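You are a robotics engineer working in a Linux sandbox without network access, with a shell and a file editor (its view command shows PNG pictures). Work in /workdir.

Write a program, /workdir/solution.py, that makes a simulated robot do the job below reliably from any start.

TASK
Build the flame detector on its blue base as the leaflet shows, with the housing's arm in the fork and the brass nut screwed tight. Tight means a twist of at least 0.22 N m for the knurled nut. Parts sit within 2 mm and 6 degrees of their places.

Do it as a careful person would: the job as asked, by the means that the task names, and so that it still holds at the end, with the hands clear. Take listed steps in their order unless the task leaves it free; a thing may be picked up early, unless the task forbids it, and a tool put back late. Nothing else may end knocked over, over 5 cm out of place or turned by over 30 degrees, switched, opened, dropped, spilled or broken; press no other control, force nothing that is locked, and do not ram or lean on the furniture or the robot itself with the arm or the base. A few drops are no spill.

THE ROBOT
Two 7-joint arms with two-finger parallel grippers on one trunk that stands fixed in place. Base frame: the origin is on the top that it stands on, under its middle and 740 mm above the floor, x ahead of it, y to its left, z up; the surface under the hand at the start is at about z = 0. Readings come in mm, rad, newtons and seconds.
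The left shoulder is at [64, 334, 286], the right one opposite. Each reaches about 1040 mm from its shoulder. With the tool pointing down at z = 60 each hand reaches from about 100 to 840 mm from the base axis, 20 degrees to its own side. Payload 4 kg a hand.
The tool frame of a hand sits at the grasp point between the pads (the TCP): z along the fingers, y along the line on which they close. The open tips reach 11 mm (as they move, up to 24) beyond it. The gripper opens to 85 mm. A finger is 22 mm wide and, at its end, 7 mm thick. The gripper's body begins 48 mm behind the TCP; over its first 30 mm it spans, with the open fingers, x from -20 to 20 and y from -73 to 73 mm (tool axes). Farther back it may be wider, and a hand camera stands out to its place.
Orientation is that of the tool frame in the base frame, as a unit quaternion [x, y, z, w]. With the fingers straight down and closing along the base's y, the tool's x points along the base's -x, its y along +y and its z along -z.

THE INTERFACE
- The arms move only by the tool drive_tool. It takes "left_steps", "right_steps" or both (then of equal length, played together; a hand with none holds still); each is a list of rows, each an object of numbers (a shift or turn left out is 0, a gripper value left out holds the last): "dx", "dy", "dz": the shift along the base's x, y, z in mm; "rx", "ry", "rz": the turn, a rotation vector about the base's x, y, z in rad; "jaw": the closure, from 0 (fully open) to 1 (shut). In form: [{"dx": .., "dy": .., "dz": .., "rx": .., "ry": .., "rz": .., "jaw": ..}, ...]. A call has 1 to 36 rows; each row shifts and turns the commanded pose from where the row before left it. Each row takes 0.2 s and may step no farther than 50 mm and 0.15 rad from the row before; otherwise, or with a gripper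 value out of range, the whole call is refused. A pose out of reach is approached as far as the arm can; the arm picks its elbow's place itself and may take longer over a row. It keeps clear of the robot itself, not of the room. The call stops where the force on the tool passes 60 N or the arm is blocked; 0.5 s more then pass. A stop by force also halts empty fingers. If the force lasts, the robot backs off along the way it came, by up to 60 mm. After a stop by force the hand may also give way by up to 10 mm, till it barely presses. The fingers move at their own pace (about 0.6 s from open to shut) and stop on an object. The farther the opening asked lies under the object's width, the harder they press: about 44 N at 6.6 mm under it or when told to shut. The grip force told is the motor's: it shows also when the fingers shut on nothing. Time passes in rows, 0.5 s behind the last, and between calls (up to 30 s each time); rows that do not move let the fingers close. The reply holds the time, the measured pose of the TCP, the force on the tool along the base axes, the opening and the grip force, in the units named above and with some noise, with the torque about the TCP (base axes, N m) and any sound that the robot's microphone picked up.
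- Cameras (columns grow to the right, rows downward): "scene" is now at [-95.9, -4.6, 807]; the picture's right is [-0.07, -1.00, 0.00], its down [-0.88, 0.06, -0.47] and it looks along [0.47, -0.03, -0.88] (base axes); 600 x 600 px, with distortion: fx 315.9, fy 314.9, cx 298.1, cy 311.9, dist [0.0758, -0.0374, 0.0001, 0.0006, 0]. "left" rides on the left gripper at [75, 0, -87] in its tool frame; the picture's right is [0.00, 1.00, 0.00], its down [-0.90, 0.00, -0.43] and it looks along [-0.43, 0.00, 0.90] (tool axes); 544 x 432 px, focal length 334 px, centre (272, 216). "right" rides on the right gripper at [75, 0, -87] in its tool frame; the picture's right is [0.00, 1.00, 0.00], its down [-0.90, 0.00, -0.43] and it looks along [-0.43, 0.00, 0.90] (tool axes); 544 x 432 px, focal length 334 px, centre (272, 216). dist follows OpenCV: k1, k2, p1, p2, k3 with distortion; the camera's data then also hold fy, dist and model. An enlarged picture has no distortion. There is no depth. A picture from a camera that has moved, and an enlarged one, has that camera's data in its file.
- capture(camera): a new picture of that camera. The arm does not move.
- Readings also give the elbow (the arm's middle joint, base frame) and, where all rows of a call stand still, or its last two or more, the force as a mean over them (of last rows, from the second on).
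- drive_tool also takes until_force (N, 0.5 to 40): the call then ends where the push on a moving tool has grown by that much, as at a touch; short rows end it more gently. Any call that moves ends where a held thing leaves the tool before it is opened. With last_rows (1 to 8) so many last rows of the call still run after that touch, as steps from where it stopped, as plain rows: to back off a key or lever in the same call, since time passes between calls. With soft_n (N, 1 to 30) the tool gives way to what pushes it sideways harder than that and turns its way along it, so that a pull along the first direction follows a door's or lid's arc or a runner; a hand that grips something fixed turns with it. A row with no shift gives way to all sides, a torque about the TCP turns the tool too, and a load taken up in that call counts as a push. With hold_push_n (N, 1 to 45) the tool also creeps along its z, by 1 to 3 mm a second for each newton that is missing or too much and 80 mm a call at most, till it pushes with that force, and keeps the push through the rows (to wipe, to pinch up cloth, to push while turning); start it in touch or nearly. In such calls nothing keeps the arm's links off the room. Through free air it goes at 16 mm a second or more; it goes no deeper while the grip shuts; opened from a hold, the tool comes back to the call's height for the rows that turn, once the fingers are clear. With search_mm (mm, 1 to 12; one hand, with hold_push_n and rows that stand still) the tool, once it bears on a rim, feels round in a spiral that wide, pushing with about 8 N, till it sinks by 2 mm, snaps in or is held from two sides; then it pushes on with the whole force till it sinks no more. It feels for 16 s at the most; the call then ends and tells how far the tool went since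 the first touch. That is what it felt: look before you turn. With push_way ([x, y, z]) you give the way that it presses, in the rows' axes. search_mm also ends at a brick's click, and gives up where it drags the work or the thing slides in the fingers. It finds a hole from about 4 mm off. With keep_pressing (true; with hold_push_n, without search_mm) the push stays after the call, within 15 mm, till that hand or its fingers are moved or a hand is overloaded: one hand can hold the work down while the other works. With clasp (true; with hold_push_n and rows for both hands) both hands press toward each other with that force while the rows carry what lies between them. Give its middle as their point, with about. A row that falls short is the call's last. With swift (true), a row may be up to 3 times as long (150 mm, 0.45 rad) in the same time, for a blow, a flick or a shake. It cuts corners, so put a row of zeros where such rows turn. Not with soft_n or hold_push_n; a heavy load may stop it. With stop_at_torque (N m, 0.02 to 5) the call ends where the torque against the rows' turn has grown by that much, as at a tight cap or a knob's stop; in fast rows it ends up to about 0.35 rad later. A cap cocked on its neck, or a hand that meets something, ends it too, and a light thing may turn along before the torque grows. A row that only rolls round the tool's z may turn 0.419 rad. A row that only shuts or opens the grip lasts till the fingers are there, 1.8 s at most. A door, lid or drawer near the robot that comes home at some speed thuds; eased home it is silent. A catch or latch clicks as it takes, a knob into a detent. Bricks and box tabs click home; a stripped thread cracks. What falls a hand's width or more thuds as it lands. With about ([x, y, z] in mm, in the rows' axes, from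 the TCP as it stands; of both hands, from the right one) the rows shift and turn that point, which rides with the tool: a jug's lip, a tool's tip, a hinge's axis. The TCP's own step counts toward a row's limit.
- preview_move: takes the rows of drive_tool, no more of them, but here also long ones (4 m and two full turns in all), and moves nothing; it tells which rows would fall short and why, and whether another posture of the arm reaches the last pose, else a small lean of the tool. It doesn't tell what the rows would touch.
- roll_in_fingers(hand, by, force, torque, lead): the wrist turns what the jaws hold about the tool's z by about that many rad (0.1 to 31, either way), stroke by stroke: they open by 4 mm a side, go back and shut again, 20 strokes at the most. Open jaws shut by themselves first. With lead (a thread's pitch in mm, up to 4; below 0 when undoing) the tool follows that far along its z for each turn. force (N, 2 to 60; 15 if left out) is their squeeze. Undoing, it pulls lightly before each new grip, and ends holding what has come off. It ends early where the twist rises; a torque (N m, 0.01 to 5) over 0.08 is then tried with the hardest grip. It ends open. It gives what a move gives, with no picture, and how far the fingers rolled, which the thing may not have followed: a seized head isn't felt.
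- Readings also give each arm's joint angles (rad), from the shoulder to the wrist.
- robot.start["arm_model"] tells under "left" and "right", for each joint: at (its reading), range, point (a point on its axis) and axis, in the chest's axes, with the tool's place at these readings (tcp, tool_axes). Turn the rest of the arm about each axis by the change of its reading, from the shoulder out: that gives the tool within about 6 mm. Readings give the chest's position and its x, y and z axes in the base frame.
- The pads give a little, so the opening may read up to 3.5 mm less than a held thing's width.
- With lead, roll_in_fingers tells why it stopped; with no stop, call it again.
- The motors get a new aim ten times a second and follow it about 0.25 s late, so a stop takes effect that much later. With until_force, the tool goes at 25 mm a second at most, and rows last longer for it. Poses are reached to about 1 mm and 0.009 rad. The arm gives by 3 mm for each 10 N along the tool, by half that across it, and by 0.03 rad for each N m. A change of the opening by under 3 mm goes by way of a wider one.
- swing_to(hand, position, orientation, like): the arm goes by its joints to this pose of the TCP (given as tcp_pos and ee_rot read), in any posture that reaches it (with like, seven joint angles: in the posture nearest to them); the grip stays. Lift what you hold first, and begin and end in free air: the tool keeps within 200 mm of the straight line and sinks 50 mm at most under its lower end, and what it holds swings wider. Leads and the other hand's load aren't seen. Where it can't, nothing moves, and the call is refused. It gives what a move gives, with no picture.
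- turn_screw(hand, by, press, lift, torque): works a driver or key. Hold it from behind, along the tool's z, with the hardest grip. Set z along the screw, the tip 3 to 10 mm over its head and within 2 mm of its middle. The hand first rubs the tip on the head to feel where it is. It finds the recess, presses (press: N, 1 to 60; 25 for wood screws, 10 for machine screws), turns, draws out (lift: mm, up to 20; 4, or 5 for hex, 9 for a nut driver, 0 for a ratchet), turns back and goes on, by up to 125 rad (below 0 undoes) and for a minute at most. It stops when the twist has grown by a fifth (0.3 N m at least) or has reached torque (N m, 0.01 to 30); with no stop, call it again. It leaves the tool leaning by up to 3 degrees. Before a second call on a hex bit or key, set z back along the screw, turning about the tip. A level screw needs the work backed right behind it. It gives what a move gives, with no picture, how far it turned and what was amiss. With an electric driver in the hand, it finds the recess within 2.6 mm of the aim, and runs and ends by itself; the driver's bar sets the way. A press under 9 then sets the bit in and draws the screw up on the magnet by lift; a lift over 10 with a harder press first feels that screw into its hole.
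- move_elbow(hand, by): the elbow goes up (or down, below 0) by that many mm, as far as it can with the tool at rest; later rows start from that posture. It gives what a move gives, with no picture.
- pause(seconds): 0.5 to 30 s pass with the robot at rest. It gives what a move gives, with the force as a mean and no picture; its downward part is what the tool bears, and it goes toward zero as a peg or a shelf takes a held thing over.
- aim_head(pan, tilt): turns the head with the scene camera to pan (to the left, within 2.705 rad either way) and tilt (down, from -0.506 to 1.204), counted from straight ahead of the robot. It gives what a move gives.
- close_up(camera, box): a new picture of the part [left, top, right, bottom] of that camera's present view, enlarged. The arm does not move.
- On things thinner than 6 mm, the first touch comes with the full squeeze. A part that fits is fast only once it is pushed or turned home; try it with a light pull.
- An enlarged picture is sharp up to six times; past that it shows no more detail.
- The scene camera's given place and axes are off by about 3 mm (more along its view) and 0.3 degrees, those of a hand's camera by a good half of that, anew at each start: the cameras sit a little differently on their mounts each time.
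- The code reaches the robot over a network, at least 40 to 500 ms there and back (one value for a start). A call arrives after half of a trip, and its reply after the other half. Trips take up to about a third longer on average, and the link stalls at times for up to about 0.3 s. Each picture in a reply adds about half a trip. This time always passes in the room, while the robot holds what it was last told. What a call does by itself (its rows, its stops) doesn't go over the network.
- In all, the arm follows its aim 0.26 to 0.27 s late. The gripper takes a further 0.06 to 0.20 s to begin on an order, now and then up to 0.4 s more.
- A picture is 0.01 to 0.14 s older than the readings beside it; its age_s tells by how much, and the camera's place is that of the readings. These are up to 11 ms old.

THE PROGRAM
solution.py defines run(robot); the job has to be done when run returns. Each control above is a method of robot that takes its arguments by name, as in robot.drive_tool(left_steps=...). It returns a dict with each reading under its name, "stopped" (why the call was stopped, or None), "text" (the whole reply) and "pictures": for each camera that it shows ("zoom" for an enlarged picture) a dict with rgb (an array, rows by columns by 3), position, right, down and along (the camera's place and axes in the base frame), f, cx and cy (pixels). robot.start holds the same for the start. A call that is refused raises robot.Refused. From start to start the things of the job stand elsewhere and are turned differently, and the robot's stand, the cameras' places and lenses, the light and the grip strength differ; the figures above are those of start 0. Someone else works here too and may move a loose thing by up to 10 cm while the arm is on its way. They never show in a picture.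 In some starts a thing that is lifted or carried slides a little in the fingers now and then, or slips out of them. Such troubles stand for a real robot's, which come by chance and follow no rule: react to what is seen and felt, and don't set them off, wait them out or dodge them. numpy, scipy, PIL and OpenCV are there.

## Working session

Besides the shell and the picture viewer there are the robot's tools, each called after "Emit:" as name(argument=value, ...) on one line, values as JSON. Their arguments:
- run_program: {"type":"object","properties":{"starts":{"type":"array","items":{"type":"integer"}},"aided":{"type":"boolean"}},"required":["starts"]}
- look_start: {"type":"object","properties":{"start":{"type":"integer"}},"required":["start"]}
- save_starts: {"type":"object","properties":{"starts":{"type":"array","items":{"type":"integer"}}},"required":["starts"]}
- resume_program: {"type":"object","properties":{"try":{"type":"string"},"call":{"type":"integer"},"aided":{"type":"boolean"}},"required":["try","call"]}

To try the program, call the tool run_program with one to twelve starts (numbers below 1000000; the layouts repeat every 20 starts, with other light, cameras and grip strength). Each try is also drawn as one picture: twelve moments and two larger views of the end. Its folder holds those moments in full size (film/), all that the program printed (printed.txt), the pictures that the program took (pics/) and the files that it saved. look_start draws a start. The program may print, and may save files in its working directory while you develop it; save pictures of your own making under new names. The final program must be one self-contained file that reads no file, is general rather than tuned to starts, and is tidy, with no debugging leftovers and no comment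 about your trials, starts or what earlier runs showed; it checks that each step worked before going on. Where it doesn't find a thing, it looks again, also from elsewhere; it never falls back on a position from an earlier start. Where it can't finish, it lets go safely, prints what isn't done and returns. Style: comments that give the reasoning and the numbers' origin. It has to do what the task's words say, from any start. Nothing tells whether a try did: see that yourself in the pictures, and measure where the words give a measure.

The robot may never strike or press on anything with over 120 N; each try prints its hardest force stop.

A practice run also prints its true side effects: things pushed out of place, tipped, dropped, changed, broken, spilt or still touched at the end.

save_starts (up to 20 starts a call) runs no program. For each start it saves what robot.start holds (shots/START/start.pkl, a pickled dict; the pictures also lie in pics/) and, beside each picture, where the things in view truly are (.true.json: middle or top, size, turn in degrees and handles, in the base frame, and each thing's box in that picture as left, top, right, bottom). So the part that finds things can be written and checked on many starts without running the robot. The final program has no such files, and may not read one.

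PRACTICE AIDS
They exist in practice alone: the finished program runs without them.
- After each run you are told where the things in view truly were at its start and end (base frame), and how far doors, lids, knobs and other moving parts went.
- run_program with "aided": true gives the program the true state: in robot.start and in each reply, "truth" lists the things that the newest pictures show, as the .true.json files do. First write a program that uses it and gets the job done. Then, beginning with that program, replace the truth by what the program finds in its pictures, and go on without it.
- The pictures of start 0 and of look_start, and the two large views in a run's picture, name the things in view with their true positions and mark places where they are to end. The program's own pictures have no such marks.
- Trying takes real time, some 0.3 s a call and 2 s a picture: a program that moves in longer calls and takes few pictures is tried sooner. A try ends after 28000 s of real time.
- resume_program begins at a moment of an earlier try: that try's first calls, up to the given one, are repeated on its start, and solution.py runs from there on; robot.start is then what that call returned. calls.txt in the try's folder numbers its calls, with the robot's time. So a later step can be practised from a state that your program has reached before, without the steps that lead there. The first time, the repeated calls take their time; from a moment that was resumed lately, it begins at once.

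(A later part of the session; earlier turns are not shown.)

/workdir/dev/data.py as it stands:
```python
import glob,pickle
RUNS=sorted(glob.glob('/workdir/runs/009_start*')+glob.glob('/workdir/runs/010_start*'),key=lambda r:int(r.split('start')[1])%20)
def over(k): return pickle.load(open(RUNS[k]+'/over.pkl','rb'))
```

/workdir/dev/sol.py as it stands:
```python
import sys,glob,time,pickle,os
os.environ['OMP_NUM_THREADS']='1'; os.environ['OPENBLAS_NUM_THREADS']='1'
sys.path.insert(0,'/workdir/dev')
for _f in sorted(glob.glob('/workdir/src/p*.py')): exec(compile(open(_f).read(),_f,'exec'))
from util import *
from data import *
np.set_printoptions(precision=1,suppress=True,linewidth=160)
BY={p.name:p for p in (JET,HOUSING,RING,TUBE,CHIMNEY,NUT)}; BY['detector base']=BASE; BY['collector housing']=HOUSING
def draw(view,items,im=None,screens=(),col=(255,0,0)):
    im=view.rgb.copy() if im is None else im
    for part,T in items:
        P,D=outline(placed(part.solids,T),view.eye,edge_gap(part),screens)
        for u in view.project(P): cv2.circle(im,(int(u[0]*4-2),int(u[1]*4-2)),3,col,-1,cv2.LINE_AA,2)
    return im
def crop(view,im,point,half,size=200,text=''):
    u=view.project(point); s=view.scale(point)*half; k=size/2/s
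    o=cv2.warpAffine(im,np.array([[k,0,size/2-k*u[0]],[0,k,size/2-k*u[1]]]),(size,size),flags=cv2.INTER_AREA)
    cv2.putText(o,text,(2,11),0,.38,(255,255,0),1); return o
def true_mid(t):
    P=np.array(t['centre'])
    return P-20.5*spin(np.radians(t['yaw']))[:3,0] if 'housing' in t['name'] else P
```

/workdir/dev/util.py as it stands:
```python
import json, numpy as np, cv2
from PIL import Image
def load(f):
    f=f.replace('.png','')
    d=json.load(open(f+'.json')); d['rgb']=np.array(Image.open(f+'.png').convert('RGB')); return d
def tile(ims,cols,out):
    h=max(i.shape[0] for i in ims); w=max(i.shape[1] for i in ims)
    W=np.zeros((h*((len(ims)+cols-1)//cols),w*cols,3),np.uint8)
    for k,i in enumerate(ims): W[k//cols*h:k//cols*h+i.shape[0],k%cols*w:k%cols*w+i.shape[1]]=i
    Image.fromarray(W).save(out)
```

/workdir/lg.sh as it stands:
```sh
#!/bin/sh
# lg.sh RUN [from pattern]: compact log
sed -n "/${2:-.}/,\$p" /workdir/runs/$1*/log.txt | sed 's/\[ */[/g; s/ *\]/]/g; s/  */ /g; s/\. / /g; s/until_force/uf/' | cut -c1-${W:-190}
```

```bash
cd /workdir && W=170 ./lg.sh 014 'calibrate right'
```

```text
> calibrate right
 #20 settle x0 [363.3 50.3 163.1] t0.1 h0 err [1.2 1.5 -1.9] q3 -0.54 q7 -1.20
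 v1 see_base base sh 0.82 [363.9 45.3 -4.4] t0.3 h2 moved [-1.3 -0.5 -4.4]
 #24 settle x1 [361.6 48 165.] t0.1 h135 err [-0.5 -0.8 0.] q3 -1.13 q7 0.80
 v2 see_base base sh 0.70 [367.6 45 -4.7] t0.3 h2 moved [0.9 -0.6 -4.7]
 #27 settle x0 [363.7 49.3 165.1] t0.3 h68 err [1.6 0.5 0.1] q3 -0.84 q7 -0.19
 v3 see_base base sh 0.74 [365.6 43.7 -5.1] t0.2 h2 moved [-0.8 -2.1 -5.1]
 v4 calibrate base sh 0.74 [366.1 45.9 -0.1] t0.2 h2 moved [0.4 1.2 -0.1]
 fix [-0.9 -0.5 -5.2] [-1.5 1 0.7] [366.1 45.9 -0.1] t0.2 h2
 #30 settle x0 [324.3 -279.9 102.1] t0.2 h67 err [-1.1 -0.7 0.1] q3 -0.94 q7 0.27
 recognise v5 flame jet sh 0.76 sc 48 [324.5 -279.3 0.2] t0.5 h66 tilt 0
 grip ('right', '[-0 -3.5 39.4] t10.0 h-90', 'world', '[327.7 -281 39.4] t10.0 h-24') cpu 0.2
> pick right flame jet 
 #33 settle x0 [338.4 -285.3 102.6] t10.2 h-24 err [0.4 0.4 -0.8] q3 -0.53 q7 -0.75
 v6 check jet sh 0.81 [324.4 -279.5 0.5] t0.4 h67 moved [-0.1 0 0.5]
 #36 settle x1 [332.1 -282.6 63.3] t10.0 h-23 err [0.5 0.1 -0.5] q3 -0.47 q7 -0.79
 #37 t64 r drive n7 {'uf': 5} -> [329.7 -281.2 40.3] t10.1 h-23 err [2 -0.2 0.8] rot 0.3 F [0.5 0.4 -0.1] op 21.3 gf 0 q3 -0.42 q7 -0.81 
 #38 settle x1 [327.5 -281.2 39.2] t9.9 h-23 err [-0.2 -0.2 -0.3] q3 -0.41 q7 -0.83
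 v7 check jet sh 0.80 [324.9 -279.9 1.3] t0.5 h67 moved [0.4 -0.3 1.2]
 #40 t66 r drive n1 -> [327.7 -281.2 39.3] t9.8 h-23 err [0 -0.2 -0.2] rot 0.3 F [0.5 0.1 -0.7] op 12.2 gf 31 q3 -0.41 q7 -0.83 
 v8 check_load jet sh 0.71 [327.5 -282.6 29.1] t0.6 h68 moved [-0.3 -0.3 0.2]
 load [3.1 0.4 38.8] t9.9 h-91
> insert right flame jet
 #45 settle x1 [370.1 43.6 119.2] t9.8 h-29 err [0.9 -1.1 0.9] q3 -0.46 q7 -1.46
 v9 check_load jet sh 0.70 [366.4 45 79.8] t0.6 h62 moved [-0.2 0.3 -0.6]
 load [2.8 0.2 39.5] t10.4 h-91
 v10 find_axis base sh 0.71 [365.7 45.7 -0.1] t0.2 h2 moved [-0.4 -0.2 -0.1]
 #47 settle x1 [369.4 44.3 108.1] t10.1 h-29 err [-0.1 0 0.2] q3 -0.46 q7 -1.45
 #48 t74 r drive n6 {'uf': 6} -> [368.3 43.5 90.6] t10.2 h-29 err [-1.2 -0.8 -0.1] rot 0.2 F [-0.1 0.2 -0.3] op 12.2 gf 30 q3 -0.45 q7 -1.45 
 #49 settle x1 [369.2 44.3 90.5] t10.3 h-29 err [-0.3 0 -0.2] q3 -0.45 q7 -1.45
 #50 t78 r drive n13 {'uf': 8} -> [369.6 44.6 74.3] t10.3 h-29 err [0 0.3 1.6] rot 0.1 F [-0.7 -0.2 4.3] op 12.2 gf 31 q3 -0.43 q7 -1.45 
 #51 t80 r drive n1 -> [369.5 44.5 74.2] t10.3 h-29 err [-0.1 0.2 1.5] rot 0.1 F [0 0.3 0.5] op 21.0 gf 0 q3 -0.43 q7 -1.45 
> inspect right flame jet
 v11 inspect jet sh 0.75 [365.9 45.2 35.1] t1.0 h62 moved [0.3 -0.6 0.2]
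> build housing
> find housing
 #56 settle x0 [278.5 224.8 119.2] t0.5 h-23 err [0.5 1.1 0.5] q3 -0.34 q7 -1.77
 recognise v12 housing sh 0.71 sc 190 [277.7 224.1 7.9] t0.2 h-90 tilt 0
 grip ('right', '[0 0 54.8] t0.0 h67', 'world', '[277.8 224.2 62.8] t0.0 h-23') cpu 0.1
> pick right housing 
 #59 settle x0 [278.1 224.3 127.4] t0.3 h-23 err [0.3 0.1 -0.4] q3 -0.34 q7 -1.78
 v13 check housing sh 0.75 [277.6 224 8.1] t0.2 h-90 moved [-0.2 -0.2 0.1]
 #62 settle x1 [278 223.8 87.6] t0.3 h-23 err [0.3 -0.4 0.3] q3 -0.32 q7 -1.79
 #63 t91 r drive n7 {'uf': 5} -> [276.7 222.2 61.9] t0.2 h-23 err [-1 -1.9 -0.9] rot 0.3 F [0.3 0.3 -0.2] op 41.7 gf 0 q3 -0.31 q7 -1.79 
 #66 settle x3 [277.8 224.1 63.2] t0.3 h-23 err [0.1 -0 0.4] q3 -0.31 q7 -1.79
 v14 check housing sh 0.72 [277.6 224 8.1] t0.2 h-90 moved [-0.1 -0.1 0.1]
 #68 t95 r drive n1 -> [278 224.3 63.4] t0.2 h-23 err [0.3 0.2 0.6] rot 0.2 F [0.6 0.5 0.] op 32.4 gf 31 q3 -0.31 q7 -1.79 
 v15 check_load housing sh 0.73 [277.8 223.5 38.2] t0.3 h-90 moved [-0.2 -0.6 -0.]
 load [-0.3 0.5 55.2] t0.3 h67
> insert right housing
 #72 settle x0 [364 45.1 139.1] t0.2 h68 err [-0.8 -0.8 0.7] q3 -0.78 q7 -0.17
 v16 check_load housing sh 0.74 [364.1 44.5 83.6] t0.1 h1 moved [-0.2 -0.3 -0.3]
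 load [-0.7 0.4 55.5] t0.3 h67
 v17 find_axis base sh 0.71 [366.2 45.7 -0.2] t0.2 h2 moved [0.6 0 -0.1]
 #77 settle x4 [364.8 46.1 128.7] t0.3 h69 err [-1 -0.1 1.2] q3 -0.76 q7 -0.18
 #78 t105 r drive n6 {'uf': 6} -> [365.4 47.6 113.1] t0.3 h69 err [-0.5 1.4 1.4] rot 0.5 F [-0.3 -0.6 -2.7] op 32.4 gf 30 q3 -0.77 q7 -0.21 
 #86 settle x8 [365.2 45.9 111.9] t0.4 h68 err [-0.7 -0.3 0.2] q3 -0.77 q7 -0.21
 #87 t115 r drive n12 {'uf': 8} -> [365.1 46.3 95.5] t0.5 h68 err [-0.8 0 1.8] rot 0.3 F [2.6 -0.3 3.2] op 32.4 gf 30 q3 -0.74 q7 -0.23 
 #88 t117 r drive n1 -> [365.2 46.2 95.5] t0.4 h68 err [-0.7 -0.1 1.8] rot 0.4 F [-1.2 -0.1 -1.] op 42.0 gf 0 q3 -0.74 q7 -0.23 
> inspect right housing
 v18 inspect housing sh 0.68 [365.7 45.7 40.2] t0.4 h1 moved [-0.4 -0 0.4]
> build insulator ring
> find insulator ring
 #93 settle x0 [306.3 -113.2 86.8] t0.6 h67 err [-0.1 -0.7 -2.8] q3 -0.77 q7 -0.21
 recognise v19 insulator ring sh 0.88 sc 139 [306 -112.9 -0.] t0.1 h68 tilt 0
 grip ('right', '[3.8 1.3 27.4] t0.0 h20', 'world', '[306.2 -108.9 27.4] t0.0 h87') cpu 3.1
> pick right insulator ring 
 #97 settle x1 [305.8 -107.7 92.7] t0.0 h87 err [-0.4 1.2 0.3] q3 -0.87 q7 0.06
 v20 check ring sh 0.94 [306.1 -112.9 0.] t0.1 h68 moved [0.1 -0 0.]
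 #99 settle x0 [306.1 -108.4 38.6] t0.2 h87 err [-0.2 0.5 0.6] q3 -0.69 q7 -0.09
 #100 t129 r drive n3 {'uf': 5} -> [306.3 -109 27.5] t0.2 h87 err [0 -0.1 0.1] rot 0.2 F [0.4 0.5 0.] op 31.8 gf 0 q3 -0.67 q7 -0.14 
 #100 settle x0 [306.3 -109 27.5] t0.2 h87 err [0 -0.1 0.1] q3 -0.67 q7 -0.14
 v21 check ring sh 0.85 [306 -112.8 0.2] t0.1 h68 moved [-0.1 0.1 0.2]
 #102 t131 r drive n1 -> [306.4 -109 27.7] t0.0 h87 err [0.1 -0.1 0.3] rot 0.0 F [-0.8 0.5 0.] op 22.0 gf 35 q3 -0.67 q7 -0.14 
 v22 check_load ring sh 0.74 [305.6 -112.3 30.7] t0.1 h68 moved [0 0.2 -0.3]
 load [-3.6 0 27.7] t0.1 h20
> insert right insulator ring
 #106 settle x0 [366.8 48.3 131.6] t0.5 h81 err [0.4 -1 0.4] q3 -0.83 q7 0.01
 v23 check_load ring sh 0.74 [366.3 44.4 104.2] t0.3 h62 moved [0 -0.6 0.3]
 load [-4.2 0.1 27.4] t0.2 h20
 v24 find_axis housing sh 0.67 [365.2 45.6 39.8] t0.2 h1 moved [-0.9 -0.2 0.1]
 #111 settle x4 [365.4 49.1 119.3] t0.5 h81 err [-0.1 -0.5 -0.3] q3 -0.83 q7 -0.01
 #112 t141 r drive n5 {'uf': 8} -> [366.2 49.7 114.1] t0.4 h81 err [0.7 0.1 0.7] rot 0.3 F [-0.2 0.1 0.1] op 22.0 gf 35 q3 -0.82 q7 -0.01 
 #113 t142 r drive n1 -> [366.1 49.7 113.9] t0.5 h81 err [0.6 0.1 0.5] rot 0.3 F [0.9 0.2 0.1] op 32.4 gf 0 q3 -0.82 q7 -0.01 
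> inspect right insulator ring
 v25 inspect ring sh 0.66 [365.2 45.5 71.8] t0.3 h62 moved [0.1 -0 -0.3]
> build collector tube
> find collector tube
> calibrate left
 #119 settle x1 [300.7 -398.7 299.5] t0.3 h-0 err [0.7 1.3 -0.5] q3 -0.46 q7 0.37
 #120 t151 r swing n0 -> [299.6 -480.4 360.4] t0.3 h-0 err [-0.4 -80.4 60.4] rot 0.3 F [0.2 0.1 0.3] op 70.4 gf 0 q3 -0.04 q7 0.58 
 #122 settle x0 [363.8 44.6 165.] t0.3 h0 err [-2.3 -1.1 0.2] q3 -0.44 q7 -0.98
 v26 see_base base sh 0.81 [365.2 48.3 -1.1] t0.1 h2 moved [-0 0.5 -0.9]
 #125 settle x0 [367.8 47.8 164.4] t0.2 h-135 err [1.7 2.1 -0.4] q3 -1.07 q7 0.98
 v27 see_base base sh 0.74 [368.2 48.5 -1.7] t0.1 h2 moved [-0.3 0.6 -1.5]
 #128 settle x0 [366.7 47.2 163.6] t0.4 h-67 err [0.6 1.5 -1.2] q3 -0.76 q7 0.01
 v28 see_base base sh 0.73 [366.4 49.6 -1.8] t0.0 h2 moved [-0.5 0.3 -1.6]
 v29 calibrate base sh 0.72 [366.9 48 -0.] t0.1 h2 moved [0.3 -0.8 -0.]
 fix [0.4 -1.1 -2.1] [-0.6 -0.1 -0.1] [366.9 48 -0.] t0.1 h2
 #131 settle x0 [243.2 -203.2 114.] t0.3 h-68 err [-2.6 -0.6 1.4] q3 -0.62 q7 -0.43
 recognise v30 collector tube sh 0.83 sc 96 [246.7 -201.6 7.5] t0.2 h-69 tilt 0
 grip ('left', '[0 0 47.7] t0.0 h-4', 'world', '[246.8 -201.8 55.6] t0.0 h-73') cpu 0.1
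> pick left collector tube 
 #134 settle x0 [247.4 -202.2 120.1] t0.2 h-73 err [0.6 -0.3 -0.5] q3 -0.67 q7 -0.34
 v31 check tube sh 0.83 [246.7 -201.6 8.] t0.2 h-69 moved [-0.1 0.2 0.1]
 #137 settle x1 [247.4 -201.3 73.7] t0.2 h-73 err [0.7 0.4 -0.5] q3 -0.63 q7 -0.37
 #138 t172 l drive n5 {'uf': 5} -> [247.4 -201.7 55.5] t0.1 h-73 err [0.7 0 -0.2] rot 0.2 F [0 -0.6 0.3] op 20.9 gf 0 q3 -0.62 q7 -0.38 
 #141 settle x3 [245.9 -201.8 55.6] t0.2 h-73 err [-0.8 -0.1 -0.1] q3 -0.61 q7 -0.38
 v32 check tube sh 0.80 [246.9 -201.8 8.7] t0.3 h-69 moved [0.2 -0.1 0.7]
 #143 t176 l drive n1 -> [245.9 -202.1 56.] t0.3 h-73 err [-0.8 -0.4 0.3] rot 0.3 F [0.9 -0.4 1.6] op 11.8 gf 24 q3 -0.61 q7 -0.38 
 v33 check_load tube sh 0.75 [246.3 -203.5 38.4] t0.6 h-69 moved [0.8 -0.6 0.4]
 load [0.8 -0.6 47.] t0.5 h-4
> insert left collector tube
 #147 settle x0 [365.1 50.5 152.1] t0.3 h-62 err [-0.4 2.6 1.2] q3 -0.72 q7 -0.09
 v34 check_load tube sh 0.67 [365.7 51 104.9] t1.4 h-58 moved [-0.5 0.9 -0.3]
 load [-0.2 -0.5 47.2] t1.7 h-4
 v35 find_axis housing sh 0.71 [366.1 47.6 40.1] t0.1 h1 moved [-0.8 -0.3 0.2]
 #151 settle x3 [364.3 47.2 139.5] t1.8 h-62 err [0 -0.2 -0.7] q3 -0.70 q7 -0.13
 #152 t185 l drive n4 {'uf': 6} -> [364.7 46.9 130.] t1.7 h-62 err [0.4 -0.5 -0.7] rot 0.4 F [0.6 -0.5 -0.7] op 11.8 gf 26 q3 -0.69 q7 -0.14 
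 #154 settle x2 [364.4 47.4 131.2] t1.8 h-62 err [0.1 -0 0.5] q3 -0.69 q7 -0.14
 #155 t190 l drive n12 {'uf': 8} -> [365.6 46.9 115.9] t1.7 h-62 err [1.3 -0.6 1.9] rot 0.4 F [-1 -0.6 4.4] op 11.8 gf 25 q3 -0.66 q7 -0.16 
 #156 t191 l drive n1 -> [365.5 47 115.9] t1.6 h-62 err [1.2 -0.5 1.9] rot 0.3 F [-0.6 -0.4 -0.1] op 20.9 gf 0 q3 -0.66 q7 -0.16 
> inspect left collector tube
 v36 inspect tube sh 0.89 [367.2 47.6 67.5] t0.1 h-58 moved [1.2 0.1 -0.8]
> build insulator ring
> find insulator ring
 #161 settle x0 [270.8 -281 94.4] t0.2 h-68 err [0.6 -0.5 0.4] q3 -0.58 q7 -0.33
 recognise v37 insulator ring sh 0.82 sc 113 [270.2 -276.9 6.] t33.7 h7 tilt 34
 grip ('left', '[1.6 11.4 24.1] t32.0 h-98', 'world', '[270.2 -280.6 32.4] t1.7 h-90') cpu 3.6
> pick left insulator ring 
 #164 settle x0 [270.2 -282.5 98.7] t1.6 h-90 err [-0 0.1 1.3] q3 -0.64 q7 0.06
 v38 check ring sh 0.87 [270.4 -277 6.1] t33.7 h7 moved [0.2 -0.1 0.1]
 #168 settle x2 [270.9 -280.8 47.8] t1.6 h-90 err [0.5 0.5 -0.5] q3 -0.65 q7 0.03
 #169 t207 l drive n4 {'uf': 5} -> [269.3 -280.5 31.2] t1.6 h-90 err [-1.1 0.3 -1.3] rot 0.2 F [0 0.1 -0.6] op 32.3 gf 0 q3 -0.64 q7 0.02 
 #170 settle x1 [270.3 -280.2 32.1] t2.1 h-90 err [-0.1 0.6 -0.4] q3 -0.64 q7 0.02
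 v39 check ring sh 0.88 [270.5 -277.1 6.1] t33.7 h7 moved [0.1 -0.1 0.]
 #172 t210 l drive n1 -> [269.9 -280.4 31.7] t1.8 h-90 err [-0.5 0.4 -0.8] rot 0.4 F [-0.6 0.4 0.4] op 22.2 gf 35 q3 -0.64 q7 0.01 
 v40 check_load ring sh 0.74 [270.1 -277.5 36.7] t37.1 h2 moved [1.2 0.6 1.4]
 load [-2.8 -1.2 24.8] t35.3 h-92
> insert left insulator ring
!! TROUBLE in insert the insulator ring cannot be put in as it is held
Traceback (most recent call last):
 File "solution.py", line 1436, in run
 File "solution.py", line 1436, in <lambda>
 File "solution.py", line 1343, in run
 File "solution.py", line 1323, in build
 File "solution.py", line 1277, in insert
<run_path>.Trouble: the insulator ring cannot be put in as it is held

calls 174 cpu 32.296704807
```

```bash
cd /workdir && head -c 1500 all_truth.txt; echo; grep -o "wipes[^;]*" all_truth.txt | head -30 | cut -c1-70
```

```text
START 0 [472.8, 387.0, 267.1] [376.2, -2.6, 284.8] [-0.072, 1.084] [0.2, 0.0, 285.6]
    detector base                [244.0, 19.0, 33.0] [140.0, 110.0, 66.0] -64.0 0 [0.0, 66.0]
    flame jet                    [430.0, -246.0, 18.0] [12.0, 14.0, 35.0] 5.0 0 [0.0, 35.0]
    collector housing            [278.0, 205.0, 33.0] [75.0, 34.0, 50.0] -90.0 0 [8.0, 58.0]
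    insulator ring               [271.0, -351.0, 4.0] [23.0, 23.0, 8.0] -82.0 0 [0.0, 8.0]
    collector tube               [372.0, -9.0, 18.0] [22.0, 21.0, 36.0] -6.0 0 [0.0, 36.0]
    insulator ring               [421.0, -157.0, 4.0] [23.0, 23.0, 8.0] -43.0 0 [0.0, 8.0]
    castle chimney               [495.0, 269.0, 15.0] [30.0, 30.0, 29.0] -117.0 0 [0.0, 29.0]
    knurled nut                  [350.0, 165.0, 16.0] [42.0, 42.0, 15.0] -90.0 0 [8.0, 23.0]
    green wipes box              [580.0, 385.0, 40.0] [120.0, 115.0, 80.0] -82.0 0 [0.0, 80.0]
    flame detector leaflet       [558.0, -65.0, 133.0] [420.0, 193.0, 265.0] -90.0 0 [0.0, 265.0]
    detector small parts board   [295.0, -178.0, 11.0] [150.0, 170.0, 22.0] -82.0 0 [0.0, 22.0]
    detector metal parts board   [310.0, 200.0, 4.0] [150.0, 170.0, 8.0] -90.0 0 [0.0, 8.0]
START 1 [407.8, 476.2, 299.9] [370.0, 67.6, 225.4] [0.066, 1.203] [0.0, 0.1, 285.8]
    detector base                [199.0, 57.0, 33.0] [140.0, 110.0, 66.0] 80.0 0 [0.0, 66.0]
    flame jet                    [89.0, 164.0, 18.0] [12.0, 14.0, 35.0] -159.0 0 [0.0, 35.0]
    collector housing    
wipes box              [580.0, 385.0, 40.0] [120.0, 115.0, 80.0] -82.0
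wipes box              [480.0, 435.0, 40.0] [120.0, 115.0, 80.0] -82.0
wipes box              [530.0, 435.0, 40.0] [120.0, 115.0, 80.0] -82.0
wipes box              [580.0, 335.0, 40.0] [120.0, 115.0, 80.0] -82.0
wipes box              [580.0, 285.0, 40.0] [120.0, 115.0, 80.0] -82.0
wipes box              [580.0, 385.0, 40.0] [120.0, 115.0, 80.0] -82.0
wipes box              [530.0, 335.0, 40.0] [120.0, 115.0, 80.0] -82.0
wipes box              [530.0, 435.0, 40.0] [120.0, 115.0, 80.0] -82.0
wipes box              [480.0, 385.0, 40.0] [120.0, 115.0, 80.0] -82.0
wipes box              [630.0, 335.0, 40.0] [120.0, 115.0, 80.0] -82.0
wipes box              [530.0, 435.0, 40.0] [120.0, 115.0, 80.0] -82.0
wipes box              [480.0, 385.0, 40.0] [120.0, 115.0, 80.0] -82.0
wipes box              [580.0, 385.0, 40.0] [120.0, 115.0, 80.0] -82.0
```

```bash
cd /workdir && cat > dev/t_fix.py <<'E'
from sol import *
for k in range(20):
    d=over(k)
    if k==0: print(d.keys())
    th={t['name']:t for t in d['things']} if isinstance(d['things'],list) else d['things']
    print(k,[(n.split()[-2][:5],np.round(t['centre'][:2]).astype(int).tolist()) for n,t in th.items() if any(w in n for w in('wipes','glove','leaflet','key'))])
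E
cd dev && python3 t_fix.py
```

```text
dict_keys(['wide', 'truth', 'tiles', 'looks', 'things'])
0 [('wipes', [580, 385]), ('glove', [580, -385])]
1 [('wipes', [480, 435]), ('glove', [480, -335])]
2 [('wipes', [530, 435]), ('glove', [530, -335])]
3 [('glove', [580, -435]), ('wipes', [580, 335])]
4 [('glove', [580, -485])]
5 [('wipes', [580, 385]), ('glove', [580, -385])]
6 [('glove', [530, -435]), ('wipes', [530, 335])]
7 [('wipes', [530, 435]), ('glove', [530, -335])]
8 [('wipes', [480, 385]), ('glove', [480, -385])]
9 []
10 [('wipes', [530, 435]), ('glove', [530, -335])]
11 [('wipes', [480, 385]), ('glove', [480, -385])]
12 [('wipes', [580, 385]), ('glove', [580, -385])]
13 [('wipes', [580, 385]), ('glove', [580, -385])]
14 [('glove', [580, -435]), ('wipes', [580, 335])]
15 [('glove', [530, -435]), ('wipes', [530, 335])]
16 [('wipes', [480, 485]), ('glove', [480, -285])]
17 [('wipes', [580, 385]), ('glove', [580, -385])]
18 [('wipes', [480, 435]), ('glove', [480, -335])]
19 [('wipes', [580, 485])]
```

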